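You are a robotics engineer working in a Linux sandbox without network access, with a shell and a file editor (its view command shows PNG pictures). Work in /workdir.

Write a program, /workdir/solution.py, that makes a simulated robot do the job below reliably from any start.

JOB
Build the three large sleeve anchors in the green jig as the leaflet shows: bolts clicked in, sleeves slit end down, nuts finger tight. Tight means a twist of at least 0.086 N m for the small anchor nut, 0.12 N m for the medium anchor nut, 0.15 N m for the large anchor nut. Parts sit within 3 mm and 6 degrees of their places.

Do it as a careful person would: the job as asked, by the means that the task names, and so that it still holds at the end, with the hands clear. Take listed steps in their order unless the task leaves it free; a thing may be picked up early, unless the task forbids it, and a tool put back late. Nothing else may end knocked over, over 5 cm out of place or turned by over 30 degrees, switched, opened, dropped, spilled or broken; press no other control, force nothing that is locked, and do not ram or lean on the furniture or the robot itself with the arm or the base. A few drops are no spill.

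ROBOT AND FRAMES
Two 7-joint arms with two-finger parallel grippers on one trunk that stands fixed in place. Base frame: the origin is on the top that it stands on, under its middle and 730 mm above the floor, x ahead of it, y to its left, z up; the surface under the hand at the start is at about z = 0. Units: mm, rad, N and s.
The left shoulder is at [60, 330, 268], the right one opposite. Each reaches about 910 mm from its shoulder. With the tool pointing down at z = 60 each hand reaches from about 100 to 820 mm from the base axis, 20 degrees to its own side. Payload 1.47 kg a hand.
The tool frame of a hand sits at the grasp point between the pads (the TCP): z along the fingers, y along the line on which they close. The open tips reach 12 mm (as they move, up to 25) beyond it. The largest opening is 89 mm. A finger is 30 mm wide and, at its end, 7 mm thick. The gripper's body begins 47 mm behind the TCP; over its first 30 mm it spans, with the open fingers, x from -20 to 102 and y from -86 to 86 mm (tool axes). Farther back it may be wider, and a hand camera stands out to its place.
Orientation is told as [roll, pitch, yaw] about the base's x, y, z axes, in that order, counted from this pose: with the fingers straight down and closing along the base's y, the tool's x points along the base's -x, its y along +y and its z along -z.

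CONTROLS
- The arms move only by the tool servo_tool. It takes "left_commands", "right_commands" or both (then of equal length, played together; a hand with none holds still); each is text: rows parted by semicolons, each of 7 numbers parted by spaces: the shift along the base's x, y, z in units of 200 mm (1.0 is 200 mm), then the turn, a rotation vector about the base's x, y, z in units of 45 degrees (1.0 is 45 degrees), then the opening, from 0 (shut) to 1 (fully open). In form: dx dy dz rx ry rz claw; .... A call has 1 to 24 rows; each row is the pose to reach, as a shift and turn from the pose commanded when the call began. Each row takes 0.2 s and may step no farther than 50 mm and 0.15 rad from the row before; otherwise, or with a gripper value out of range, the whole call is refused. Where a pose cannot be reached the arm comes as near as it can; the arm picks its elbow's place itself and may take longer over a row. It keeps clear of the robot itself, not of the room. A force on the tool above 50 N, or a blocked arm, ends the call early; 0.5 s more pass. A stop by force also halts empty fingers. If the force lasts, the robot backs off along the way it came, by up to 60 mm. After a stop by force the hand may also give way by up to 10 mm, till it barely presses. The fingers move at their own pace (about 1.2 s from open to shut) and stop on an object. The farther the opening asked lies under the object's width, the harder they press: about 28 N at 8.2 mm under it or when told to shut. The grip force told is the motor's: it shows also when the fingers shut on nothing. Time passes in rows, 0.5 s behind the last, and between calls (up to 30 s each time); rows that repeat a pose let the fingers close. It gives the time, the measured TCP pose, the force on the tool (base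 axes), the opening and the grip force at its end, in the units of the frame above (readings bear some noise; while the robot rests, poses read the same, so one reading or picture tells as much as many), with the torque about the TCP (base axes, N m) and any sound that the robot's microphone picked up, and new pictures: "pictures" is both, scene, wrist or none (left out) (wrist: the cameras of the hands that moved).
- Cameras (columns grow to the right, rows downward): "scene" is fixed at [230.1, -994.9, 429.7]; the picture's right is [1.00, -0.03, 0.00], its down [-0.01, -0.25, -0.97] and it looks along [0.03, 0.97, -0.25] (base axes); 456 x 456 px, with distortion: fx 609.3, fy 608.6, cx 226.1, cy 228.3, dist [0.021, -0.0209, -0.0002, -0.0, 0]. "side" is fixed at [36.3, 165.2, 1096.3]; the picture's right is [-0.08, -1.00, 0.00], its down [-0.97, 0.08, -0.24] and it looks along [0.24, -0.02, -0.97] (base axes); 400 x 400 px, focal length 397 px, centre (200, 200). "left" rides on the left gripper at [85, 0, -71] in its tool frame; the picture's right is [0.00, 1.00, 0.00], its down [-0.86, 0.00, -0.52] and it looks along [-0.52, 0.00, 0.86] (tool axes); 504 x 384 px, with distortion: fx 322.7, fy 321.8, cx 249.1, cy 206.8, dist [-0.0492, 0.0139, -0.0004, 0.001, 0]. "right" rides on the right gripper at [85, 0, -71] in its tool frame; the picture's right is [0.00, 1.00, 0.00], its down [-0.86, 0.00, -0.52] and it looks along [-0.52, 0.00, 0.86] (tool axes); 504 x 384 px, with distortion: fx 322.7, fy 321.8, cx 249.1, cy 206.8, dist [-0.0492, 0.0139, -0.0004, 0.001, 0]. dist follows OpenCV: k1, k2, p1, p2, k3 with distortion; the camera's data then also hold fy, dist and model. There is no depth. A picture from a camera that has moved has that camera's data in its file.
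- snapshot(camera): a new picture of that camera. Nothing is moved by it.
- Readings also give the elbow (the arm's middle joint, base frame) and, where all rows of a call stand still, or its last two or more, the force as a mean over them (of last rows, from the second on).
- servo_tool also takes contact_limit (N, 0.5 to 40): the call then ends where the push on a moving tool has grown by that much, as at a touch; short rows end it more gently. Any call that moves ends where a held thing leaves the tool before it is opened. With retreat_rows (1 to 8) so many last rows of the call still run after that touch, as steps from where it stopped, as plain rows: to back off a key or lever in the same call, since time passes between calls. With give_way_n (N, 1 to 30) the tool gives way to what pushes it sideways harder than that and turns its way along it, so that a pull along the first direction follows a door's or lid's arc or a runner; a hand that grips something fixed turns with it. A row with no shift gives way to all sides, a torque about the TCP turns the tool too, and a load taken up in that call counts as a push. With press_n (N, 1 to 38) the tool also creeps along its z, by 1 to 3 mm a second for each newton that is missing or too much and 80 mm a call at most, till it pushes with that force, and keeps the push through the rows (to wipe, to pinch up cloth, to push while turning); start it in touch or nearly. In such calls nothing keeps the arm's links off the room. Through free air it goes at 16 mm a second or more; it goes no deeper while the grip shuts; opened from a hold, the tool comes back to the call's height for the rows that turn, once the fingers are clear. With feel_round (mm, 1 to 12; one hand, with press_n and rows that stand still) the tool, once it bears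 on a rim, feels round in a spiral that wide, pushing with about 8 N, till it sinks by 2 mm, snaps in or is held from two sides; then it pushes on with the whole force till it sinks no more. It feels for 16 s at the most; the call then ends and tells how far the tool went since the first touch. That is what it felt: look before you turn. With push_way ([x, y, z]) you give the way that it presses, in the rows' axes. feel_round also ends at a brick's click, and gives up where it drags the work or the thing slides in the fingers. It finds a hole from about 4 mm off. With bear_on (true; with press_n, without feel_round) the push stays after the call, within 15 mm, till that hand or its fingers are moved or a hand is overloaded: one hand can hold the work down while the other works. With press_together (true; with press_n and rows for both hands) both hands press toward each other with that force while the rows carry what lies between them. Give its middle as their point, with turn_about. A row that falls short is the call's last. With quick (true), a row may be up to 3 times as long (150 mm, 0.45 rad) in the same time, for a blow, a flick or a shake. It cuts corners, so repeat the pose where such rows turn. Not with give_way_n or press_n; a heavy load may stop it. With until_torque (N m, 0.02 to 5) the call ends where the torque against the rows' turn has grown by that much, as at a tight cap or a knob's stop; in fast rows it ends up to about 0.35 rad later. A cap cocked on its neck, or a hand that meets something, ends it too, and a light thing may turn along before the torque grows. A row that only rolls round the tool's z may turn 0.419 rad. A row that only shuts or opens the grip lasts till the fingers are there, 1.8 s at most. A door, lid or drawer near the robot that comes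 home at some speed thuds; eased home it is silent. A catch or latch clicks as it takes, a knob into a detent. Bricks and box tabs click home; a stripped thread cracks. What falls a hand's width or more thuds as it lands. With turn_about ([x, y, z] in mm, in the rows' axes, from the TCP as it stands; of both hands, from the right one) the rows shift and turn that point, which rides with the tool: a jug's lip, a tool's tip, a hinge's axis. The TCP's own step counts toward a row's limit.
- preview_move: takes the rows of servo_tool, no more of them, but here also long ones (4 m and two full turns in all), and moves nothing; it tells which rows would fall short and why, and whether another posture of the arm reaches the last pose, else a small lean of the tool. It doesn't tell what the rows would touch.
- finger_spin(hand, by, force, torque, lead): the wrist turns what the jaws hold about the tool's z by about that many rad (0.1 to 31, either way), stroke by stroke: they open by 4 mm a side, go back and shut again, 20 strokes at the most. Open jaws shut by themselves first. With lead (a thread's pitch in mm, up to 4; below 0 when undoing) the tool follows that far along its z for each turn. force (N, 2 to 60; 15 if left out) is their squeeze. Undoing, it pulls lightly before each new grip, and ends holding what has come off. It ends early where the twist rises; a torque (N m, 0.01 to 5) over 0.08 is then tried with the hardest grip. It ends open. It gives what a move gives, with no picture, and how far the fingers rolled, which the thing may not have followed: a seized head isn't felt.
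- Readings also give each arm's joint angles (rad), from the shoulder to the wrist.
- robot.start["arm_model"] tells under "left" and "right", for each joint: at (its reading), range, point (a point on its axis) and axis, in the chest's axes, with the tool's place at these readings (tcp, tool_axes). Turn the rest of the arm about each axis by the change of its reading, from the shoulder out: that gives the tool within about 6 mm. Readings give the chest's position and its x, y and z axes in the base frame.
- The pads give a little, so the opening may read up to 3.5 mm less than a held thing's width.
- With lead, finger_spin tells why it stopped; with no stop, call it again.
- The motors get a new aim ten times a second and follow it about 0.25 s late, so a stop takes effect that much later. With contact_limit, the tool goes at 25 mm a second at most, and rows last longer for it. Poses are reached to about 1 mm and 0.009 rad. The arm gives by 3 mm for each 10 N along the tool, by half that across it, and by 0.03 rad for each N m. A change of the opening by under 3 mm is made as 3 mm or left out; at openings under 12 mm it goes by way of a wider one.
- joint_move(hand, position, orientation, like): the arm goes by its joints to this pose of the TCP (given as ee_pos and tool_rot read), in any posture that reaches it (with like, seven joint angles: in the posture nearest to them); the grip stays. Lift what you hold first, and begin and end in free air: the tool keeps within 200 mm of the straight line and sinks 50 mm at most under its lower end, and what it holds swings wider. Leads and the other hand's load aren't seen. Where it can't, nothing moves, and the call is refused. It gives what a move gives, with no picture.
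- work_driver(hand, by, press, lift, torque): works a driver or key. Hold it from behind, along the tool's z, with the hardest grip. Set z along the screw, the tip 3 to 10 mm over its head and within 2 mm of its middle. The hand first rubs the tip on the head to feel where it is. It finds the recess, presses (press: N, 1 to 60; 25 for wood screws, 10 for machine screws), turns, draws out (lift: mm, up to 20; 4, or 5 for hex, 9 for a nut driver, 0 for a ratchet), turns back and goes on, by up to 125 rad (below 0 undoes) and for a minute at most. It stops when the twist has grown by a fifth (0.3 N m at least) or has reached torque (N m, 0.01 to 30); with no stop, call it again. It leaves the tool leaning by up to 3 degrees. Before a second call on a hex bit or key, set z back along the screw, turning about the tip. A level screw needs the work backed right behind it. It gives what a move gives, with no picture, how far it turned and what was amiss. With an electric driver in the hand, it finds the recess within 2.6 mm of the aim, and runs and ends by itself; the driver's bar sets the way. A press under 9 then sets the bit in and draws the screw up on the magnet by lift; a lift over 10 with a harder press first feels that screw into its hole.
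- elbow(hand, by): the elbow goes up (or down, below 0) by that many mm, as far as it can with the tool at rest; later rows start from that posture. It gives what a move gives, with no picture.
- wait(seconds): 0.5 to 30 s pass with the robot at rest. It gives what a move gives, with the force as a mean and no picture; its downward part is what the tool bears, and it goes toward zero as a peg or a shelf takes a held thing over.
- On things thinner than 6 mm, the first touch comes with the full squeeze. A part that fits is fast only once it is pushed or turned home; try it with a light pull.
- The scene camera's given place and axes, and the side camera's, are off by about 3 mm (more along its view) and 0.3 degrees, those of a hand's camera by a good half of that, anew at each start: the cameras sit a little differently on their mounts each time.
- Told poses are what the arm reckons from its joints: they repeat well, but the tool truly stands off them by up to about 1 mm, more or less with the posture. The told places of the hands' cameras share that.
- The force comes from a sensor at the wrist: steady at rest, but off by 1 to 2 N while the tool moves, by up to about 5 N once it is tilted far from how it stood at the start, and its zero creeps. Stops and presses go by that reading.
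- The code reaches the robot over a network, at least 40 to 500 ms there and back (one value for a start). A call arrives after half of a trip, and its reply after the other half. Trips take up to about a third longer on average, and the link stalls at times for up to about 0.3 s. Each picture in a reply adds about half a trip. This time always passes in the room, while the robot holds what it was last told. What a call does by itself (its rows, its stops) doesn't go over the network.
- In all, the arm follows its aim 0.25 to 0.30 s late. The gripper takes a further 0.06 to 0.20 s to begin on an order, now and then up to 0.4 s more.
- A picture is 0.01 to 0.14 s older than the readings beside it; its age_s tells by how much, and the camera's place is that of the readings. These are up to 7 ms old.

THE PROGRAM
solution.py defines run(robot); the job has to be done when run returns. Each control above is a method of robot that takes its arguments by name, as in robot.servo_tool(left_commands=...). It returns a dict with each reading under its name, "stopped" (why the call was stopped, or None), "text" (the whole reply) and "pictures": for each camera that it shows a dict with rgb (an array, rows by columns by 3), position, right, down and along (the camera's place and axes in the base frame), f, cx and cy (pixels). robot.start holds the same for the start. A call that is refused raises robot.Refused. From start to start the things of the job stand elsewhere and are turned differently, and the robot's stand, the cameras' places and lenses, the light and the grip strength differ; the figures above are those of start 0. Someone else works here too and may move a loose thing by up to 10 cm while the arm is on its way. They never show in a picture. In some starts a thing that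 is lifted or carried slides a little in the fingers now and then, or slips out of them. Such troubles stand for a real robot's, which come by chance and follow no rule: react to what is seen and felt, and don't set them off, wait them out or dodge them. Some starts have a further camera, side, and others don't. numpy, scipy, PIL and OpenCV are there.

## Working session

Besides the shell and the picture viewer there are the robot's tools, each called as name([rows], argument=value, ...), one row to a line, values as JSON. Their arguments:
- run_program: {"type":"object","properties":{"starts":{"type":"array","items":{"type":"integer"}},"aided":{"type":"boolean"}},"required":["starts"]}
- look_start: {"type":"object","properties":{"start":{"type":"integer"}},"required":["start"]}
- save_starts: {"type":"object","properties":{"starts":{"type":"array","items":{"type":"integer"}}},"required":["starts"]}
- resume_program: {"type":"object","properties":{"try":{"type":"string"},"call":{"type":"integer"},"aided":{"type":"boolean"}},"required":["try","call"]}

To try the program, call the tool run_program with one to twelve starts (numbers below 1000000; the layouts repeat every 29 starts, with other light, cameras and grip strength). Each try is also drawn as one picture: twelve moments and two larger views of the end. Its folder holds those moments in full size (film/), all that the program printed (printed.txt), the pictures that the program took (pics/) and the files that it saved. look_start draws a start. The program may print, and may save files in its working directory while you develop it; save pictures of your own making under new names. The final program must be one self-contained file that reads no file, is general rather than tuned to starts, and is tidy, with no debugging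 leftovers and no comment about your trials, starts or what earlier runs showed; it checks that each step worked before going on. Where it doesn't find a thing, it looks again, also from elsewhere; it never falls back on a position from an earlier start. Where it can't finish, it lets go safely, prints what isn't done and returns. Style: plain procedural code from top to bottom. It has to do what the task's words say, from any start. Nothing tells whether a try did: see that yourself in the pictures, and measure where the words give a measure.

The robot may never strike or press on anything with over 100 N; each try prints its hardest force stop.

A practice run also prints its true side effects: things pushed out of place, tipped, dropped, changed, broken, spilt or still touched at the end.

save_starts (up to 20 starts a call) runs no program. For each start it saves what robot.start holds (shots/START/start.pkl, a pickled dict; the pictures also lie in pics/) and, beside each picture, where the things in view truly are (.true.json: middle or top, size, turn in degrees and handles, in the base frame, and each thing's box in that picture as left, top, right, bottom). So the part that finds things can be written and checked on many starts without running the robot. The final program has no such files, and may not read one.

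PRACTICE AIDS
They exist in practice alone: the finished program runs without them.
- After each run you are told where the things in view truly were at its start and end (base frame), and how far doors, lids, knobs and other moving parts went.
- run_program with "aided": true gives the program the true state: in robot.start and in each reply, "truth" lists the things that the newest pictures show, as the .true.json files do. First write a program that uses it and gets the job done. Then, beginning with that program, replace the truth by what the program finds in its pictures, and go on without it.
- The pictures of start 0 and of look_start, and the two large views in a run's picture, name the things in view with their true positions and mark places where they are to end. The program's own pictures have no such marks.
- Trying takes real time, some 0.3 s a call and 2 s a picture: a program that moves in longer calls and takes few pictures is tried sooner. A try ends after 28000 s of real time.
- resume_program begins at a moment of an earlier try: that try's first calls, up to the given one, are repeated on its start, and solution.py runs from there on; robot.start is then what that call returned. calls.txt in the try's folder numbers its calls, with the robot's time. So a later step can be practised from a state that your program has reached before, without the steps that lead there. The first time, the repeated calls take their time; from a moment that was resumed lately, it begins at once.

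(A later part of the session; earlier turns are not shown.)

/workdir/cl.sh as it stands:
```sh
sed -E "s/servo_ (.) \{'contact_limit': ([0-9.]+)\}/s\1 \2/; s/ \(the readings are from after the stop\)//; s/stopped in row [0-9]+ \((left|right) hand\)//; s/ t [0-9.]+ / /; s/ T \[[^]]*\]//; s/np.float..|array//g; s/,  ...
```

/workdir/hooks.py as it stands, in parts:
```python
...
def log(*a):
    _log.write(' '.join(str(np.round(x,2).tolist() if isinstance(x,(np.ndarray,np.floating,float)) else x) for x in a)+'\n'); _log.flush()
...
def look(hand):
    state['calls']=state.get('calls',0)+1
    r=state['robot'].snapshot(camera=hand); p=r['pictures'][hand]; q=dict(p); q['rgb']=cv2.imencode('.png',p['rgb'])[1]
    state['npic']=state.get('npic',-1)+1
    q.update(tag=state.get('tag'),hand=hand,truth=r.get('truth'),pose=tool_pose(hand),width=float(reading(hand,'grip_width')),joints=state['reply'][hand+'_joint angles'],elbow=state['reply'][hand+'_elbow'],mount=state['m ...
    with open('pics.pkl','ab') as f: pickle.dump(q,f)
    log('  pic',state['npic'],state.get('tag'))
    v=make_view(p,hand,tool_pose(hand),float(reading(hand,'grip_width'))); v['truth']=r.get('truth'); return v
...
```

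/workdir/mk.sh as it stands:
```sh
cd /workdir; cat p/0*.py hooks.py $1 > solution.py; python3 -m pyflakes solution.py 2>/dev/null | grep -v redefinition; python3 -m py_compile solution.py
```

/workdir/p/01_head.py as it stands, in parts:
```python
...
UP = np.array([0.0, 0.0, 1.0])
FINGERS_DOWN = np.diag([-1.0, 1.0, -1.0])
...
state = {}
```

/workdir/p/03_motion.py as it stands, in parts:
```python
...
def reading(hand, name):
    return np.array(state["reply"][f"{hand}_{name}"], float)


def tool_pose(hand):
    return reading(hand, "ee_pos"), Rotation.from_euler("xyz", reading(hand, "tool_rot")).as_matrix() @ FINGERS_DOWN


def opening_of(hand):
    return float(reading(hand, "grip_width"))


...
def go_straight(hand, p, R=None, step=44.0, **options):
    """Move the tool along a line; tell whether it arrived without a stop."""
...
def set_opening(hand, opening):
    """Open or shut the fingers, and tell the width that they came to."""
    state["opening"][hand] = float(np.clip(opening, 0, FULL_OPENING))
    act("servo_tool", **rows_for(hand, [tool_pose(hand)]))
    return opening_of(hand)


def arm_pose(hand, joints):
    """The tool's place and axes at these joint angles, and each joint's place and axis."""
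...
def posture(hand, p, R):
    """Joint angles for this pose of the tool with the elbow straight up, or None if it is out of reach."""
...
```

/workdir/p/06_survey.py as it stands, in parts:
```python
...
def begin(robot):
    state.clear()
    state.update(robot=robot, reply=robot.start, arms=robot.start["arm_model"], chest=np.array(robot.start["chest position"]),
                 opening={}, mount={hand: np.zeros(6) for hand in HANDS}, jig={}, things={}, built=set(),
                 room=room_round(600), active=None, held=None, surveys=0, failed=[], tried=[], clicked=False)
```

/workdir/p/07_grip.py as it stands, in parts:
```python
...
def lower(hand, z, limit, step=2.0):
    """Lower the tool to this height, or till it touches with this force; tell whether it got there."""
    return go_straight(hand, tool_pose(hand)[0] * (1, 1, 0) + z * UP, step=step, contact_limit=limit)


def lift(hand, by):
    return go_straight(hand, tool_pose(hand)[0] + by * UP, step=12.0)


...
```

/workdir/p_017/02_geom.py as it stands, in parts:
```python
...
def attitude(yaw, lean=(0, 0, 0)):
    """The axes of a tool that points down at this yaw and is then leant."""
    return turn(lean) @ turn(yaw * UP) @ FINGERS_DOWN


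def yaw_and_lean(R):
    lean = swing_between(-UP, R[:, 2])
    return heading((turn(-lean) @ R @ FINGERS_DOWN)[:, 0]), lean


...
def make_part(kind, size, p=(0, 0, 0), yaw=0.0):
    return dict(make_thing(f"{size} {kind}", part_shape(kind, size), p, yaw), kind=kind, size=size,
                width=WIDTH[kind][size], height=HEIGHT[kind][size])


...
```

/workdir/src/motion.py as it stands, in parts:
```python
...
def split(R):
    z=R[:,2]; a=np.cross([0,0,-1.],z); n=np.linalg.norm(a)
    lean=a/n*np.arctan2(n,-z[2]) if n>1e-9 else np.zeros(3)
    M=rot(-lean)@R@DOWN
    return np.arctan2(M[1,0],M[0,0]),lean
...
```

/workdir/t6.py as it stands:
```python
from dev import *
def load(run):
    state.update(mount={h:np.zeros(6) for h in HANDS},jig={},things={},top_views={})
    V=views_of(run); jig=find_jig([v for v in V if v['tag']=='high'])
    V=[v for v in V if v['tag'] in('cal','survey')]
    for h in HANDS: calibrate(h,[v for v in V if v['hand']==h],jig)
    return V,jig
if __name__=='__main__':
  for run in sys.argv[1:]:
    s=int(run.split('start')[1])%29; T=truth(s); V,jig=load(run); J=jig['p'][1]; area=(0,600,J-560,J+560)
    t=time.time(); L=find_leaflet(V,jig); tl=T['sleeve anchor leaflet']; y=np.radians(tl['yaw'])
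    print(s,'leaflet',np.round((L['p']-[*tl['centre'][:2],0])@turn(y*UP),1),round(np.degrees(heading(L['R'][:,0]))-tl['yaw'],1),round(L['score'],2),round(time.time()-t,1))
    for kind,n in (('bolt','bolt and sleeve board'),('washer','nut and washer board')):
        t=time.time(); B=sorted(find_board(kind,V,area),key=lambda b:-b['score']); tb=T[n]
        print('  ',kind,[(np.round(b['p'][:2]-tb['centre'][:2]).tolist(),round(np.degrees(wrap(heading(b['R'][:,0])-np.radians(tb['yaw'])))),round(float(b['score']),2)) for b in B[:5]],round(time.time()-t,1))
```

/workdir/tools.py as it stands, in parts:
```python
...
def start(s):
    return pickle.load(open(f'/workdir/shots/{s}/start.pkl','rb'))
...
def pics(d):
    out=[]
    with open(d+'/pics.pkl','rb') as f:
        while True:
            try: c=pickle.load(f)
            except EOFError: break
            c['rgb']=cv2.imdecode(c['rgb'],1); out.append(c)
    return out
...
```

```bash
cd /workdir && cat ex.py; awk '/== medium sleeve/{f=1} f' runs/023_start61/log.txt | grep -vE "^  pic|^stock" | sh cl.sh | cut -c1-190 | grep -vE "joint_" | head -60; awk '/== medium sleeve/{f=1} f' runs/023_start61/log.txt | grep -B12 -m1 "TRAVEL" | sh cl.sh | cut -c1-200
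```

```text
def run(robot):
    begin(robot); h=min(HANDS,key=lambda h:tool_pose(h)[0][2]); state['opening'][h]=0
    w=opening_of(h); size='large' if w>27 else 'medium' if w>21 else 'small'
    p0,R=tool_pose(h); R=attitude(yaw_and_lean(R)[0])
    entry=PLATE_TOP+HEIGHT['bolt'][size]-(PLATE_TOP+18+HEIGHT['sleeve'][size]+3)
    p=p0-(entry+18)*UP
    log(size,p,entry)
    for off in [(0,0),(-1,-1),(1.5,1.5),(3,0),(0,-3),(-2,2)]:
        q=p+(*off,0)
        go_straight(h,q+(entry+10)*UP,R,step=12.0); sink(h,q,R,entry+np.array([7,3]))
        lower(h,p[2]+entry-7,3.0,0.7); a=tool_pose(h)[0]-p-entry*UP
        r=act("servo_tool", **rows_for(h, [tool_pose(h)] * 2), press_n=6.0, feel_round=4.0, push_way=[0, 0, -1])
        log('RES',off,'touch',a,'felt',tool_pose(h)[0]-p-entry*UP,reading(h,'contact_force'))
        ok=go_straight(h,tool_pose(h)[0]*(1,1,0)+(p[2]+entry+8)*UP,step=1.5,contact_limit=12.0)
        log('RES lifted',ok,tool_pose(h)[0]-p-entry*UP,reading(h,'contact_force'))
        if not ok: break
    go_straight(h,p+(entry+3)*UP,R,step=2.0); lower(h,p[2]+entry-7,3.0,0.7)
    act("servo_tool", **rows_for(h, [tool_pose(h)] * 2), press_n=6.0, feel_round=4.0, push_way=[0, 0, -1])
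    for i in range(6):
        r=act("finger_spin", hand=h, by=12.0, lead=PITCH[size], torque=TWIST[size]); log('RES spun',tool_pose(h)[0]-p)
        if r['stopped']: break
    a,B=tool_pose(h); set_opening(h,0)
    for sign in (1,-1):
      for k in range(1,7):
        go_straight(h,a,B@turn(sign*0.015*k*UP)); log('RES twist',sign,k,turn_vector(tool_pose(h)[1]@B.T)[2],reading(h,'wrist_torque'))
      go_straight(h,a,B)
    for i in range(6):
        r=act("finger_spin", hand=h, by=-12.0, lead=-PITCH[size], force=40.0); log('RES undone',tool_pose(h)[0]-p,opening_of(h))
        if opening_of(h)<1.2*w: break
    go_straight(h,tool_pose(h)[0]+20*UP,step=4.0,contact_limit=15.0)
== medium sleeve
 #250 servo_ l [290.1,-114.5,194.1] [-0.002,0.002,-0.785] F [-0.3,0.5,-0.1] w 34.5 0.0
slit medium sleeve 1.0 0.5099999904632568
refit medium sleeve [189.93,233.95,0.14] [189.61,233.39,0.0] 1.0 1.03
grip left [192.01,232.01,62.95] 2.62 [0.15,0.26,-0.0]
 #255 servo_ l [192.1,232.0,113.1] [0.002,-0.3,2.616] F [-0.3,0.3,0.3] w 34.5 0.0
 #256 sl 4.0 [192.2,232.4,78.1] [0.002,-0.3,2.616] F [-0.2,0.0,0.4] w 34.5 0.1
 #257 sl 4.0 [191.2,232.2,70.0] [-0.007,-0.305,2.628] F [-0.5,0.2,0.1] w 34.5 0.1
 #258 sl 4.0 [192.5,232.0,63.2] [0.002,-0.3,2.616] F [-0.3,0.4,0.3] w 34.5 0.1
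 #259 servo_ l [192.7,231.9,63.3] [0.002,-0.298,2.616] F [-0.3,0.2,0.2] w 19.6 28.2
 #260 servo_ l [192.1,232.1,123.4] [0.002,-0.297,2.616] F [-0.7,0.4,-0.4] w 19.6 28.2
DROP medium sleeve [267.4,-7.5,212.5]
 #262 servo_ l [267.5,-7.3,212.4] [0.002,-0.296,2.356] F [-0.4,0.3,0.3] w 27.6 0.1 heard: thud
 #263 wait l {'seconds': 0.5} [267.5,-7.3,212.4] [0.002,-0.296,2.356] F [-0.4,0.3,0.2] w 27.6 0.1
 #264 servo_ l [267.5,-7.2,212.3] [0.002,-0.296,2.356] F [-0.4,0.2,0.2] w 0.0 22.1
SLIPPED
 #265 servo_ l [267.5,-7.2,212.3] [0.002,-0.296,2.356] F [-0.4,0.3,0.2] w 34.0 0.1
 #266 servo_ l [267.5,-7.2,212.3] [0.002,-0.296,2.356] F [-0.4,0.2,0.2] w 34.0 0.1
== medium sleeve
== medium sleeve
 #296 servo_ r [220.0,-64.6,329.4] [0.0,-0.002,2.37] F [0.0,-0.9,-0.5] w 34.0 0.1
slit medium sleeve -0.0 0.8399999737739563
refit medium sleeve [436.43,-115.59,10.05] [436.09,-115.89,10.23] -0.0 0.98
grip right [450.7,-83.65,33.55] -2.13 [-0.1,-0.16,0.0]
 #301 servo_ r [451.4,-83.3,64.5] [0.194,-0.01,-2.126] F [0.2,-1.0,-0.9] w 34.0 0.0
 #302 sr 4.0 [450.3,-84.1,48.0] [0.188,-0.004,-2.126] F [-0.1,-0.7,-0.5] w 34.0 0.0
 #303 sr 4.0 [450.9,-84.1,41.1] [0.197,0.002,-2.126] F [0.2,-1.3,-0.6] w 34.0 0.0
 #304 sr 4.0 [451.0,-83.1,33.7] [0.194,-0.011,-2.126] F [0.1,-0.8,-0.5] w 34.0 0.0
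 #305 servo_ r [450.9,-83.2,33.8] [0.196,-0.011,-2.126] F [0.4,-1.1,-0.1] w 19.1 28.2
 #306 servo_ r [450.3,-82.9,93.5] [0.194,-0.011,-2.126] F [0.2,-0.8,-1.3] w 19.1 27.9
set down [170.0,50.74,34.14] -1.57 [-0.01,0.0,0.0]
hold medium sleeve [0.5,1.0] 0.88 0.88
 #310 sr 3.0 [170.1,51.1,40.0] [0.0,-0.009,-1.571] F [0.4,-0.7,-0.7] w 19.1 28.2
 #311 sr 2.5 [170.1,51.1,34.9] [0.0,-0.011,-1.571] F [0.4,-0.4,-0.1] w 19.1 27.4 : touch
 #312 servo_ r [170.1,51.0,34.8] [0.0,-0.011,-1.571] F [0.5,-0.8,-0.2] w 34.0 0.0
 #313 servo_ r [169.9,50.5,105.4] [0.0,-0.009,-1.573] F [0.2,-0.6,-0.4] w 34.0 0.1
== medium sleeve
 #315 servo_ l [460.0,329.4,717.7] [0.004,0.995,-3.138] F [-1.3,0.1,-0.7] w 34.0 0.0
slit medium sleeve -0.03 0.33000001311302185
refit medium sleeve [170.09,15.51,10.0] [171.97,13.68,12.43] -0.03 1.1
grip left [178.11,59.41,33.92] 1.68 [-0.83,0.21,0.0]
 #320 servo_ l [178.2,59.7,70.0] [0.38,0.789,1.838] F [-0.9,1.0,-0.3] w 34.0 0.0
 #321 sl 4.0 [178.6,59.3,48.7] [0.374,0.79,1.834] F [-1.0,0.8,0.0] w 34.0 0.1
 #322 sl 4.0 [177.4,59.2,41.5] [0.375,0.791,1.834] F [-0.7,0.8,-0.1] w 34.0 0.1
 #323 sl 4.0 [178.3,59.4,33.7] [0.381,0.791,1.843] F [-0.9,0.8,-0.1] w 34.0 0.1
 #324 servo_ l [178.3,59.4,33.7] [0.381,0.791,1.843] F [-0.8,1.0,0.4] w 20.0 28.6
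 #325 servo_ l [180.0,59.9,83.1] [0.382,0.789,1.846] F [-0.7,0.7,-0.6] w 20.0 28.0 the left forearm leant on something,up to 26 N : the arm was blocked
 TRAVEL FAILED left [390.0,-6.04,74.94] -1.57 [-0.78,0.0,0.0]
 TRAVEL FAILED left [390.0,-53.5,74.94] 1.57 [0.78,-0.0,0.0]
 TRAVEL FAILED left [390.0,26.5,74.94] 1.57 [0.78,-0.0,0.0]
 TRAVEL FAILED left [390.0,46.5,74.94] 1.57 [0.78,-0.0,0.0]
 TRAVEL FAILED left [410.0,26.5,74.94] 1.57 [0.78,-0.0,0.0]
 TRAVEL FAILED left [410.0,-26.04,74.94] -1.57 [-0.78,0.0,0.0]
 TRAVEL FAILED left [410.0,-73.5,74.94] 1.57 [0.78,-0.0,0.0]
 TRAVEL FAILED left [170.0,66.5,74.94] 1.57 [0.78,-0.0,0.0]
 TRAVEL FAILED left [170.0,86.5,74.94] 1.57 [0.78,-0.0,0.0]
 TRAVEL FAILED left [390.0,-186.04,74.94] -1.57 [-0.78,0.0,0.0]
 TRAVEL FAILED left [370.0,-26.04,74.94] -1.57 [-0.78,0.0,0.0]
 TRAVEL FAILED left [381.87,-70.32,74.94] 2.09 [0.67,0.39,-0.0]
 TRAVEL FAILED left [161.87,109.68,74.94] 2.09 [0.67,0.39,-0.0]
 pic 93 medium sleeve
 #318 joint_ l [170.1,56.3,73.5] [0.002,0.791,1.572] F [-0.8,0.7,-0.1] w 34.0 0.1
 pic 94 medium sleeve
slit medium sleeve -0.03 0.33000001311302185
refit medium sleeve [170.09,15.51,10.0] [171.97,13.68,12.43] -0.03 1.1
grip left [178.11,59.41,33.92] 1.68 [-0.83,0.21,0.0]
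 #320 servo_ l [178.2,59.7,70.0] [0.38,0.789,1.838] F [-0.9,1.0,-0.3] w 34.0 0.0
 #321 sl 4.0 [178.6,59.3,48.7] [0.374,0.79,1.834] F [-1.0,0.8,0.0] w 34.0 0.1
 #322 sl 4.0 [177.4,59.2,41.5] [0.375,0.791,1.834] F [-0.7,0.8,-0.1] w 34.0 0.1
 #323 sl 4.0 [178.3,59.4,33.7] [0.381,0.791,1.843] F [-0.9,0.8,-0.1] w 34.0 0.1
 #324 servo_ l [178.3,59.4,33.7] [0.381,0.791,1.843] F [-0.8,1.0,0.4] w 20.0 28.6
 #325 servo_ l [180.0,59.9,83.1] [0.382,0.789,1.846] F [-0.7,0.7,-0.6] w 20.0 28.0 the left forearm leant on something,up to 26 N : the arm was blocked
 TRAVEL FAILED left [390.0,-6.04,74.94] -1.57 [-0.78,0.0,0.0]
```

```bash
cd /workdir && for f in runs/0{1[5-9],2}*/log.txt; do grep -H -B2 -A1 "left the tool" $f | grep -E "left the tool|DROP" | sh cl.sh | cut -c1-190; done; echo; for f in runs/0{1[5-9],2}*/log.txt; do awk -v F=$f '/^==/{n=$0;d=0} /^DROP /{d=1} /left the tool/{d=2} /^SLIPPED/{if(d==0)print F,n,"silent slip"}' $f; done
```

```text
runs/019_start40/log.txt: #195 servo_ l [166.0,351.7,133.9] [-0.002,-0.499,-2.878] F [0.2,0.2,0.1] w 0.0 11.1 : the held thing left the tool
runs/022_start39/log.txt: #63 servo_ l [277.3,318.7,176.2] [0.002,0.005,-3.139] F [0.2,0.2,0.3] w 0.0 17.8 : the held thing left the tool
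runs/023_start51/log.txt: #555 joint_ r [82.4,-188.4,89.6] [0.002,-0.304,-2.121] F [-0.6,0.6,-0.6] w 0.0 21.9 stopped (right hand): the held thing left the tool
runs/023_start55/log.txt: #222 servo_ r [443.3,-237.0,86.8] [0.049,0.818,-0.494] F [-0.5,-0.8,0.1] w 0.0 19.7 : the held thing left the tool
runs/023_start56/log.txt: #255 servo_ l [356.7,291.9,123.7] [0.003,0.005,2.878] F [0.1,0.1,-0.6] w 0.0 15.1 : the held thing left the tool
runs/023_start57/log.txt: #201 servo_ l [327.3,353.4,165.9] [-0.002,0.004,3.142] F [-0.1,-0.1,0.1] w 0.0 20.0 : the held thing left the tool
runs/023_start57/log.txt: #434 joint_ r [160.2,-26.7,239.9] [-0.452,-0.564,2.401] F [-0.5,-1.0,0.0] w 0.0 22.5 heard: thud stopped (right hand): the held thing left the tool
runs/023_start57/log.txt: #516 joint_ r [261.6,-51.4,201.8] [-0.011,0.009,-2.063] F [0.7,-0.8,0.3] w 0.0 22.8 stopped (right hand): the held thing left the tool
runs/023_start57/log.txt: #750 servo_ r [167.5,-139.2,27.3] [0.003,-0.005,-1.305] F [-0.4,-1.3,2.7] w 0.0 22.6 : the held thing left the tool
```

```bash
cd /workdir && sed -n '318,327p' runs/023_start61/calls.txt | cut -c1-400; cat > t17.py <<'E'
from dev import *
S=start(0); state['arms']=S['arm_model']; state['chest']=np.array(S['chest position'])
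print(state['arms']['left']['range'])
for p,e in [([178.3,59.4,33.7],[0.381,0.791,1.843]),([180.0,59.9,83.1],[0.382,0.789,1.846]),([178.3,59.4,103.7],[0.381,0.791,1.843]),([170.1,56.3,73.5],[0.002,0.791,1.572])]:
    R=Rotation.from_euler('xyz',e).as_matrix()@FINGERS_DOWN
    j=posture('left',np.array(p),R); print(p,None if j is None else j.round(2))
    if j is not None: print(arm_pose('left',j)[2].round(0).tolist())
P=pics('runs/023_start61'); print(P[94]['joints'],P[94]['elbow'])
E
python3 t17.py; grep -h "leant\|blocked" runs/*/log.txt | sh cl.sh | cut -c1-250 | tail -20; grep -l "leant\|blocked" runs/*/log.txt
```

```text
318 606.4 s joint_move
319 606.4 s snapshot
320 608.6 s servo_tool
321 610.4 s servo_tool
322 612.2 s servo_tool
323 613.9 s servo_tool
324 615.5 s servo_tool
325 617.8 s servo_tool
326 651.2 s servo_tool
327 652.4 s servo_tool
[[-3.05433, 3.05433], [-2.02458, 2.05949], [-3.05433, 3.05433], [-0.05236, 3.15905], [-3.05433, 3.05433], [-1.65806, 3.10669], [-3.05433, 3.05433]]
[178.3, 59.4, 33.7] [ 0.79 -0.09  0.    2.99  1.91  0.76 -2.49]
[[60.0, 330.0, 268.0], [60.0, 330.0, 268.0], [42.0, 348.0, 560.0], [79.0, 311.0, 564.0], [190.0, 200.0, 250.0], [190.0, 200.0, 250.0], [205.0, 170.0, 131.0]]
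[180.0, 59.9, 83.1] [ 0.81 -0.4   0.    3.07  1.67  0.69 -2.13]
[[60.0, 330.0, 268.0], [60.0, 330.0, 268.0], [-19.0, 414.0, 537.0], [14.0, 379.0, 558.0], [170.0, 214.0, 290.0], [170.0, 214.0, 290.0], [207.0, 170.0, 181.0]]
[178.3, 59.4, 103.7] [ 0.82 -0.54  0.    3.1   1.55  0.69 -1.97]
[[60.0, 330.0, 268.0], [60.0, 330.0, 268.0], [-43.0, 441.0, 519.0], [-12.0, 408.0, 546.0], [161.0, 222.0, 304.0], [161.0, 222.0, 304.0], [205.0, 170.0, 201.0]]
[170.1, 56.3, 73.5] [ 1.12 -0.42  0.    3.07  2.2   0.39 -2.57]
[[60.0, 330.0, 268.0], [60.0, 330.0, 268.0], [8.0, 438.0, 535.0], [29.0, 395.0, 557.0], [129.0, 187.0, 292.0], [129.0, 187.0, 292.0], [170.0, 163.0, 179.0]]
[1.147, -0.422, -0.03, 3.065, 2.208, 0.386, -2.58] [32.1, 396.1, 557.0]
 #37 servo_ r [290.3,-76.5,330.3] [0.0,0.005,0.043] F [0.2,-0.1,0.1] w 0.0 21.8 the left forearm leant on something,up to 23 N hardest press of base,trunk or arm so far: 60 N
 #38 servo_ r [289.9,-77.2,159.9] [0.0,0.0,0.042] F [-0.1,0.0,-0.2] w 0.0 21.7 the left forearm leant on something,up to 25 N hardest press of base,trunk or arm so far: 60 N
 #40 servo_ r [289.9,-75.6,200.2] [0.002,-0.002,-1.506] F [0.0,-0.2,0.1] w 0.0 21.8 the left forearm leant on something,up to 23 N hardest press of base,trunk or arm so far: 60 N
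 #42 servo_ r [289.7,-77.1,159.9] [-0.004,-0.003,-3.107] F [0.0,0.0,0.2] w 0.0 21.8 the left forearm leant on something,up to 21 N hardest press of base,trunk or arm so far: 60 N
 #44 servo_ r [290.2,-76.7,199.9] [-0.004,0.0,1.625] F [0.0,0.1,0.2] w 0.0 21.3 the left forearm leant on something,up to 24 N hardest press of base,trunk or arm so far: 60 N
 #46 servo_ r [290.1,-77.2,270.2] [-0.003,-0.002,1.627] F [0.3,0.3,0.1] w 0.0 21.7 the left forearm leant on something,up to 22 N hardest press of base,trunk or arm so far: 60 N
 #47 servo_ r [298.7,-76.3,269.5] [0.004,0.004,-1.918] F [-0.3,-0.1,0.4] w 0.0 21.7 the left forearm leant on something,up to 24 N hardest press of base,trunk or arm so far: 60 N
 #48 servo_ r [300.3,-77.0,270.8] [0.0,0.002,-1.567] F [0.0,-0.2,0.2] w 0.0 21.8 the left forearm leant on something,up to 23 N hardest press of base,trunk or arm so far: 60 N
 #50 servo_ r [299.8,-216.8,269.5] [0.0,0.002,-1.569] F [0.0,0.0,0.2] w 0.0 21.1 the left forearm leant on something,up to 35 N hardest press of base,trunk or arm so far: 60 N
 #52 servo_ r [299.7,-356.3,269.8] [0.0,0.0,-1.576] F [0.0,0.2,0.0] w 0.0 21.6 the left forearm leant on something,up to 34 N hardest press of base,trunk or arm so far: 60 N
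 #54 servo_ r [300.2,-497.6,270.4] [0.0,0.0,-1.576] F [0.5,-0.1,0.3] w 0.0 21.9 the left forearm leant on something,up to 34 N hardest press of base,trunk or arm so far: 60 N
 #56 servo_ r [300.6,-496.2,269.6] [0.0,-0.005,2.021] F [0.1,0.1,0.0] w 0.0 21.4 the left forearm leant on something,up to 22 N hardest press of base,trunk or arm so far: 60 N
 #57 servo_ r [299.6,-497.0,270.2] [0.0,0.0,1.574] F [0.3,-0.1,0.1] w 0.0 21.7 the left forearm leant on something,up to 22 N hardest press of base,trunk or arm so far: 60 N
 #59 servo_ r [299.7,-355.7,269.7] [0.0,0.002,1.576] F [0.4,-0.2,0.3] w 0.0 21.7 the left forearm leant on something,up to 29 N hardest press of base,trunk or arm so far: 60 N
 #61 servo_ r [299.7,-217.1,270.6] [-0.002,0.002,1.568] F [0.1,-0.4,0.1] w 0.0 21.7 the left forearm leant on something,up to 33 N hardest press of base,trunk or arm so far: 60 N
 #63 servo_ r [300.6,-75.8,269.7] [0.004,-0.002,1.569] F [0.0,-0.2,0.6] w 0.0 22.0 the left forearm leant on something,up to 36 N hardest press of base,trunk or arm so far: 60 N
 #65 servo_ r [300.4,-76.6,370.6] [0.002,-0.003,1.567] F [0.2,0.1,0.2] w 0.0 22.2 the left forearm leant on something,up to 37 N hardest press of base,trunk or arm so far: 60 N
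 #66 servo_ r [460.4,-330.3,719.1] [-0.002,0.996,-3.14] F [0.2,0.0,-0.5] w 0.0 21.5 the left forearm leant on something,up to 35 N hardest press of base,trunk or arm so far: 60 N
 #325 servo_ l [180.0,59.9,83.1] [0.382,0.789,1.846] F [-0.7,0.7,-0.6] w 20.0 28.0 the left forearm leant on something,up to 26 N : the arm was blocked
 #328 servo_ l [180.0,48.0,87.6] [0.372,0.796,1.838] F [-0.8,0.6,0.0] w 34.0 0.1 the left forearm leant on something,up to 31 N : the arm was blocked
runs/011_start13/log.txt
runs/011_start2/log.txt
runs/023_start61/log.txt
```

```bash
cd /workdir && cat t10.py; cat > t18.py <<'E'
import glob,pickle,numpy as np
rows=[]
for f in sorted(glob.glob('runs/0[12]*/pics.pkl')):
    if f<'runs/015': continue
    with open(f,'rb') as h:
        while True:
            try: c=pickle.load(h)
            except EOFError: break
            if 'joints' in c and c['joints'][3]>2.85: rows.append((c['joints'][3],f.split('/')[1],c['tag'],c['hand'],np.round(c['joints'],2).tolist(),c['pose'][0].round(0).tolist()))
rows.sort(reverse=True)
print(len(rows))
seen=set()
for r in rows:
    k=(r[2][:4]=='surv',round(r[0],2))
    if k in seen: continue
    seen.add(k); print(*r)
E
python3 t18.py | head -50
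```

```text
from t6 import *
def note(*a): print(*a)
JY={0:220,1:320,2:-80,3:-30,4:320,5:220,6:220,7:120,8:220,9:-80,10:20,11:20,12:20,13:-80,14:-80,15:320,16:320,17:220,18:20,19:20,20:20,21:-30,22:170,23:20,24:-80,25:70,26:-80,27:320,28:-30}
def world(s):
    T=truth(s); st=start(s)
    state.update(arms=st['arm_model'],chest=np.array(st['chest position']),room=room_round(JY[s]),active=None,failed=[],tried=[],held=None,built=set())
    th={'jig':make_thing('jig',jig_shape(),(240 if s in(22,25) else 290,JY[s],0))}
    L=T['sleeve anchor leaflet']; y=np.radians(L['yaw']); th['leaflet']=leaflet_at(np.array([*L['centre'][:2],0])+turn(y*UP)@[0,-76,0],y)
    for k,n in (('bolt','bolt and sleeve board'),('washer','nut and washer board')):
        th[k+' board']=make_thing(k+' board',board_shape(k),[*T[n]['centre'][:2],0],np.radians(T[n]['yaw']))
    for k in KINDS:
        for z in SIZES:
            p=true_part(T,k,z); t=T[f'{z} {NAMES[k]}']
            if p['tilt']>60: p=with_axis(p,level(np.radians(t['yaw'])),p['c'])
            elif p['tilt']: p=with_axis(p,turn(level(1.0)*np.radians(p['tilt']))@UP,p['c'])
            th[p['name']]=p
    state['things']=th; state['jig']={h:th['jig'] for h in HANDS}
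    return th

if __name__=='__main__':
  for s in map(int,sys.argv[1:]):
    th=world(s); txt=str(s); t0=time.time()
    for k in KINDS:
        for z in SIZES:
            p=th[f'{z} {k}']; g=choose_grip(p,HANDS)
            if g is None: txt+=f' {z[0]}{k[0]}:NONE'
            else:
                h,P,R=g; state['active']=h; held=squared_up(in_frame(p,P,R),p['width']); pitch=pitch_of(held)
                del th[p['name']]
                pose=fitting_pose(h,held)
                txt+=' '+h[0].upper()+(f'[{z[0]}{k[0]} p{pitch:.2f}]' if pitch>0.01 else '')+('' if pose else '!')
                if not pose:
                    state['held']=held; t1=time.time(); q=next(parking_poses(h),None); txt+='NOPARK' if q is None else '(%.0fs)'%(time.time()-t1) if time.time()-t1>3 else ''
            th[p['name']]=final_place(k,z,'left'); state['built'].add(p['name'])
    print(txt,'%.0fs'%(time.time()-t0),flush=True)
577
3.14 019_start40 large washer right [0.23, -0.8, 0.04, 3.14, 0.04, 0.8, 2.84] [257.0, -278.0, 80.0]
3.135 023_start51 large nut right [2.0, -1.2, 0.02, 3.14, 0.01, 1.21, -1.02] [-12.0, -176.0, 127.0]
3.124 023_start57 large washer right [1.02, -0.55, -0.01, 3.12, -0.01, 0.56, -0.81] [175.0, -146.0, 51.0]
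3.114 019_start41 medium washer right [0.57, -0.65, 0.02, 3.11, 0.02, 0.68, 0.04] [240.0, -211.0, 69.0]
3.105 022_start51 small bolt left [0.37, -1.27, 0.0, 3.1, 0.0, 1.31, -0.16] [210.0, 272.0, 144.0]
3.094 023_start51 large nut right [1.27, -0.69, 0.03, 3.09, 0.11, 1.03, 0.19] [84.0, -189.0, 68.0]
3.084 022_start34 medium sleeve left [0.7, -1.31, -0.0, 3.08, -0.0, 1.37, -0.88] [181.0, 229.0, 155.0]
3.074 022_start52 small nut right [0.7, -0.94, 0.0, 3.07, 0.0, 1.01, 0.46] [213.0, -199.0, 119.0]
3.065 023_start61 medium sleeve left [1.15, -0.42, -0.03, 3.06, 2.21, 0.39, -2.58] [170.0, 56.0, 74.0]
3.054 017_start20 medium nut right [1.26, -0.68, 0.03, 3.05, -0.22, 1.16, 0.56] [140.0, -218.0, 83.0]
3.044 019_start45 medium sleeve left [0.76, -0.94, 0.0, 3.04, -0.22, 1.25, -0.72] [203.0, 259.0, 123.0]
3.033 017_start6 small bolt left [0.12, -1.03, 0.0, 3.03, 0.0, 1.13, 0.12] [254.0, 305.0, 143.0]
3.025 022_start53 small nut right [-0.47, -0.5, 0.01, 3.02, 0.01, 0.62, 0.14] [277.0, -437.0, 69.0]
3.014 022_start53 small nut right [-0.44, -0.55, -0.02, 3.01, -0.02, 0.67, -2.72] [277.0, -438.0, 79.0]
3.005 022_start46 small washer left [0.12, -1.03, 0.0, 3.0, 0.0, 1.17, 0.12] [255.0, 305.0, 154.0]
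2.993 023_start57 medium sleeve right [1.18, -0.33, -0.04, 2.99, 2.29, 0.39, -2.64] [171.0, -36.0, 73.0]
2.985 023_start57 large washer right [1.0, -0.41, -0.01, 2.98, -0.0, 0.57, -1.88] [200.0, -114.0, 64.0]
2.974 019_start38 medium sleeve left [0.01, -0.78, -0.02, 2.97, -0.02, 0.95, -2.87] [290.0, 332.0, 130.0]
2.965 019_start36 small bolt left [0.49, -0.84, 0.01, 2.96, 0.01, 1.01, -0.04] [260.0, 222.0, 143.0]
2.953 019_start33 medium nut left [1.06, -0.46, 0.06, 2.95, 0.05, 0.65, 2.78] [178.0, 96.0, 82.0]
2.944 022_start50 small nut right [1.11, -0.34, 0.04, 2.94, 0.02, 0.54, 0.3] [171.0, -85.0, 60.0]
2.934 022_start50 large sleeve left [0.68, -0.84, -0.03, 2.93, -0.02, 1.04, -2.74] [242.0, 192.0, 151.0]
2.925 022_start46 small sleeve left [0.12, -1.06, 0.0, 2.92, 0.0, 1.27, 0.12] [255.0, 305.0, 185.0]
2.913 023_start56 small bolt left [-0.31, -0.77, -0.01, 2.91, -0.01, 1.02, -0.05] [283.0, 404.0, 147.0]
2.909 022_start30 survey left [0.03, -0.87, 0.03, 2.91, 0.03, 1.1, 2.33] [287.0, 316.0, 165.0]
2.904 022_start39 medium bolt left [-0.19, -0.92, -0.01, 2.9, -0.01, 1.16, -2.81] [275.0, 374.0, 174.0]
2.904 017_start15 survey left [0.04, -0.86, -0.01, 2.9, -0.01, 1.1, -0.79] [288.0, 322.0, 165.0]
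2.894 022_start39 large bolt left [0.04, -0.93, 0.01, 2.89, 0.01, 1.18, 0.04] [278.0, 318.0, 179.0]
2.894 019_start33 survey left [0.06, -0.84, -0.01, 2.89, -0.01, 1.09, -0.79] [292.0, 320.0, 165.0]
2.885 022_start53 large washer right [-0.09, -0.3, -0.02, 2.88, -0.01, 0.56, -0.1] [344.0, -361.0, 68.0]
2.873 023_start59 small bolt left [-0.35, -0.79, 0.04, 2.87, 0.03, 1.06, 2.8] [290.0, 405.0, 164.0]
2.873 022_start51 survey left [0.68, -0.79, 0.04, 2.87, 0.04, 1.05, 2.32] [241.0, 169.0, 164.0]
2.864 022_start30 small washer left [-0.3, -0.8, -0.02, 2.86, -0.01, 1.08, -0.06] [290.0, 405.0, 170.0]
2.855 022_start46 small nut left [0.42, -0.9, -0.29, 2.86, -0.24, 1.18, -1.17] [290.0, 305.0, 180.0]
```

```bash
cd /workdir && python3 - <<'E'
import glob,re,numpy as np
w=[];b=[]
for f in sorted(glob.glob('runs/0*/log.txt')):
    if f<'runs/015': continue
    L=[l for l in open(f) if l.startswith('stock')]
    if not L: continue
    w+= [(float(x),f[5:16]) for x in re.findall(r'washer:(\S+)',L[0])]; b+=[(float(x),f[5:16]) for x in re.findall(r'bolt:(\S+)',L[0])]
print(sorted(w)[:12],len(w)); print(sorted(b)[:12])
r=[]
for f in sorted(glob.glob('runs/0*/log.txt')):
    if f<'runs/015': continue
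    for l in open(f):
        if l.startswith('refit') and 'LOST' not in l: r.append((l.split()[2],float(l.split()[-1]),f[5:16],l.split()[1]))
for k in ('bolt','sleeve','washer','nut'): print(k,sorted(x[1:] for x in r if x[0]==k)[:8])
E
grep -h "^stock" runs/023_start5[67]/log.txt | grep -o "large washer:[0-9.]*" | tr '\n' ' '
```

```text
[(0.73, '022_start30'), (0.77, '017_start20'), (0.77, '019_start30'), (0.79, '023_start57'), (0.82, '017_start13'), (0.83, '016_start13'), (0.83, '019_start43'), (0.83, '023_start55'), (0.85, '022_start30'), (0.86, '017_start20'), (0.87, '023_start57'), (0.88, '022_start30')] 108
[(0.55, '019_start30'), (0.56, '022_start30'), (0.61, '023_start57'), (0.62, '016_start13'), (0.62, '017_start13'), (0.62, '023_start55'), (0.63, '017_start25'), (0.64, '017_start20'), (0.66, '016_start0/'), (0.66, '019_start38'), (0.66, '022_start39'), (0.66, '022_start46')]
large washer:1.07 large washer:1.16 large washer:1.13 large washer:1.19 large washer:1.15 large washer:0.72 large washer:1.17 large washer:0.96 large washer:1.24 large washer:1.25 large washer:0.78 large washer:0.90 large washer:1.05 large washer:1.08 large washer:1.26 large washer:0.91 large washer:1.07 large washer:1.06 large washer:1.25 large washer:0.65 large washer:1.24 large washer:1.24 large washer:1.29 large washer:0.91 Traceback (most recent call last):
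  File "<stdin>", line 13, in <module>
ValueError: could not convert string to float: 'False)'
```

```bash
cd /workdir && python3 - <<'E'
import glob,re,numpy as np
r=[]
for f in sorted(glob.glob('runs/0*/log.txt')):
    if f<'runs/017': continue
    for l in open(f):
        if l.startswith('refit') and 'LOST' not in l:
            try: r.append((l.split()[2],float(l.split()[-1]),f[5:16],l.split()[1]))
            except: pass
for k in ('bolt','sleeve','washer','nut'): print(k,sorted(x[1:] for x in r if x[0]==k)[:8])
E
sed -n '722,736p' runs/023_start57/calls.txt
```

```text
bolt [(0.58, '017_start6/', 'small'), (0.66, '023_start61', 'small'), (0.67, '017_start15', 'small'), (0.68, '022_start39', 'small'), (0.68, '023_start59', 'small'), (0.69, '022_start30', 'small'), (0.7, '017_start18', 'small'), (0.7, '019_start45', 'small')]
sleeve [(0.72, '023_start56', 'medium'), (0.9, '017_start19', 'small'), (0.95, '017_start18', 'small'), (0.98, '022_start48', 'small'), (0.98, '023_start61', 'medium'), (0.99, '022_start50', 'large'), (1.0, '017_start20', 'medium'), (1.0, '017_start8/', 'medium')]
washer [(0.46, '023_start56', 'large'), (0.95, '023_start51', 'small'), (0.97, '022_start30', 'large'), (0.97, '022_start34', 'small'), (1.0, '019_start30', 'small'), (1.01, '017_start7/', 'small'), (1.01, '022_start34', 'medium'), (1.02, '017_start25', 'small')]
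nut [(0.51, '022_start30', 'medium'), (0.9, '017_start20', 'medium'), (0.91, '017_start20', 'medium'), (0.91, '017_start20', 'medium'), (0.92, '017_start20', 'medium'), (0.93, '017_start15', 'small'), (0.93, '017_start20', 'medium'), (0.93, '017_start20', 'medium')]
722 1516.6 s joint_move
723 1520.6 s joint_move
724 1521.8 s joint_move
725 1522.0 s snapshot
726 1526.9 s joint_move
727 1528.4 s joint_move
728 1528.6 s snapshot
729 1529.9 s servo_tool
730 1530.8 s servo_tool
731 1532.8 s servo_tool
732 1534.7 s servo_tool
733 1536.6 s servo_tool
734 1538.7 s servo_tool
735 1539.6 s servo_tool
736 1540.9 s servo_tool
```

```bash
cd /workdir && cat > ex.py <<'E'
def run(robot):
    begin(robot); h='left'; state['opening'][h]=50.8
    p0,R=tool_pose(h); R=attitude(yaw_and_lean(R)[0])
    part=make_part('washer','large',(272.83,116.83,0))
    c=part['p'].copy()
    for spare,limit,back,off in [(14,2.0,0,0),(6,2.0,0,0),(14,2.0,0.7,0),(14,4.0,0,0),(14,2.0,0,3),(6,2.0,0.7,0),(6,2.0,1.3,0),(14,2.0,1.5,0),(14,2.0,2.0,0)]:
        set_opening(h,37+spare)
        q=c+off*R[:,1]
        go_straight(h,q+30*UP,R,step=2.0)
        lower(h,15,limit,0.7); a=tool_pose(h)[0]; F=reading(h,'contact_force')
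        if back: go_straight(h,a+back*UP)
        b=tool_pose(h)[0]
        w=set_opening(h,0); log('RES',spare,limit,back,off,'touch',a,F,'at',b[2],'shut',w,tool_pose(h)[0],reading(h,'contact_force'),state['reply']['stopped'])
        lift(h,30); log('RES lifted',opening_of(h)); look(h)
        if opening_of(h)<20: break
        lower(h,15,2.5,0.7); c=tool_pose(h)[0]*(1,1,0); set_opening(h,51); lift(h,15)
E
sh mk.sh ex.py
```

```text
(no output)
```

resume_program(try="023_start56", call=520)

```text
start 56: the program ran to its end; ended at 1095 s after 69 calls; force stops 0; side effects: none; picture: runs/024_start56/film.png
truly, at the start (base frame, mm): small slit sleeve middle [100.0, 671.0, 29.0], turned -33.0 degrees; small anchor washer middle [240.0, -12.0, 19.0], turned -79.0 degrees; medium slit sleeve middle [358.0, 292.0, 35.0], turned 150.0 degrees; medium anchor washer middle [215.0, 117.0, 19.0], turned -79.0 degrees; large slit sleeve middle [402.0, 495.0, 41.0], turned -30.0 degrees; large anchor washer middle [228.0, 53.0, 19.0], turned -79.0 degrees; small cone bolt middle [378.0, 578.0, 54.0], turned -85.0 degrees; small anchor nut middle [403.0, 282.0, 5.0], turned -175.0 degrees; medium cone bolt middle [368.0, 688.0, 62.0], turned -85.0 degrees; medium anchor nut middle [225.0, 353.0, 6.0], turned 160.0 degrees; large cone bolt middle [373.0, 633.0, 69.0], turned -85.0 degrees; large anchor nut middle [151.0, 157.0, 13.0], turned 33.0 degrees; sleeve anchor leaflet middle [576.0, 396.0, 133.0], turned -80.0 degrees; bolt and sleeve board middle [338.0, 630.0, 15.0], turned -85.0 degrees; nut and washer board middle [193.0, 46.0, 11.0], turned -79.0 degrees
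truly, at the end (base frame, mm):
```

```bash
cd /workdir && grep RES runs/024_start56/log.txt
```

```text
RES 14 2.0 0 0 touch [273.3, 116.8, 22.5] [0.0, 0.1, -0.4] at 22.5 shut 36.8 [273.3, 116.2, 24.5] [0.2, 0.9, 4.4] None
RES lifted 36.8
RES 6 2.0 0 0 touch [272.5, 116.7, 23.7] [0.5, 0.2, -0.1] at 23.7 shut 36.8 [272.8, 116.9, 24.3] [-0.1, 0.6, 2.3] None
RES lifted 36.8
RES 14 2.0 0.7 0 touch [272.9, 117.0, 22.8] [0.1, -0.3, -0.1] at 23.7 shut 36.8 [273.6, 117.2, 24.4] [-0.7, 0.4, 2.5] None
RES lifted 36.8
RES 14 4.0 0 0 touch [274.1, 117.0, 22.8] [0.5, 0.0, -0.2] at 22.8 shut 36.8 [274.3, 115.9, 24.5] [-0.7, -1.4, 3.8] None
RES lifted 36.8
RES 14 2.0 0 3 touch [275.2, 113.7, 22.8] [0.6, 0.2, -0.2] at 22.8 shut 36.5 [275.4, 113.1, 24.4] [-0.1, 1.0, 2.0] None
RES lifted 36.5
RES 6 2.0 0.7 0 touch [274.9, 114.5, 23.7] [0.1, -0.3, -0.5] at 23.7 shut 36.5 [275.1, 114.4, 25.1] [0.1, 0.2, 0.2] None
RES lifted 36.5
RES 6 2.0 1.3 0 touch [276.1, 113.5, 26.7] [0.0, 0.2, -0.5] at 27.8 shut 0.0 [275.6, 114.0, 27.8] [-0.1, 0.2, -1.2] None
RES lifted 0.0
```

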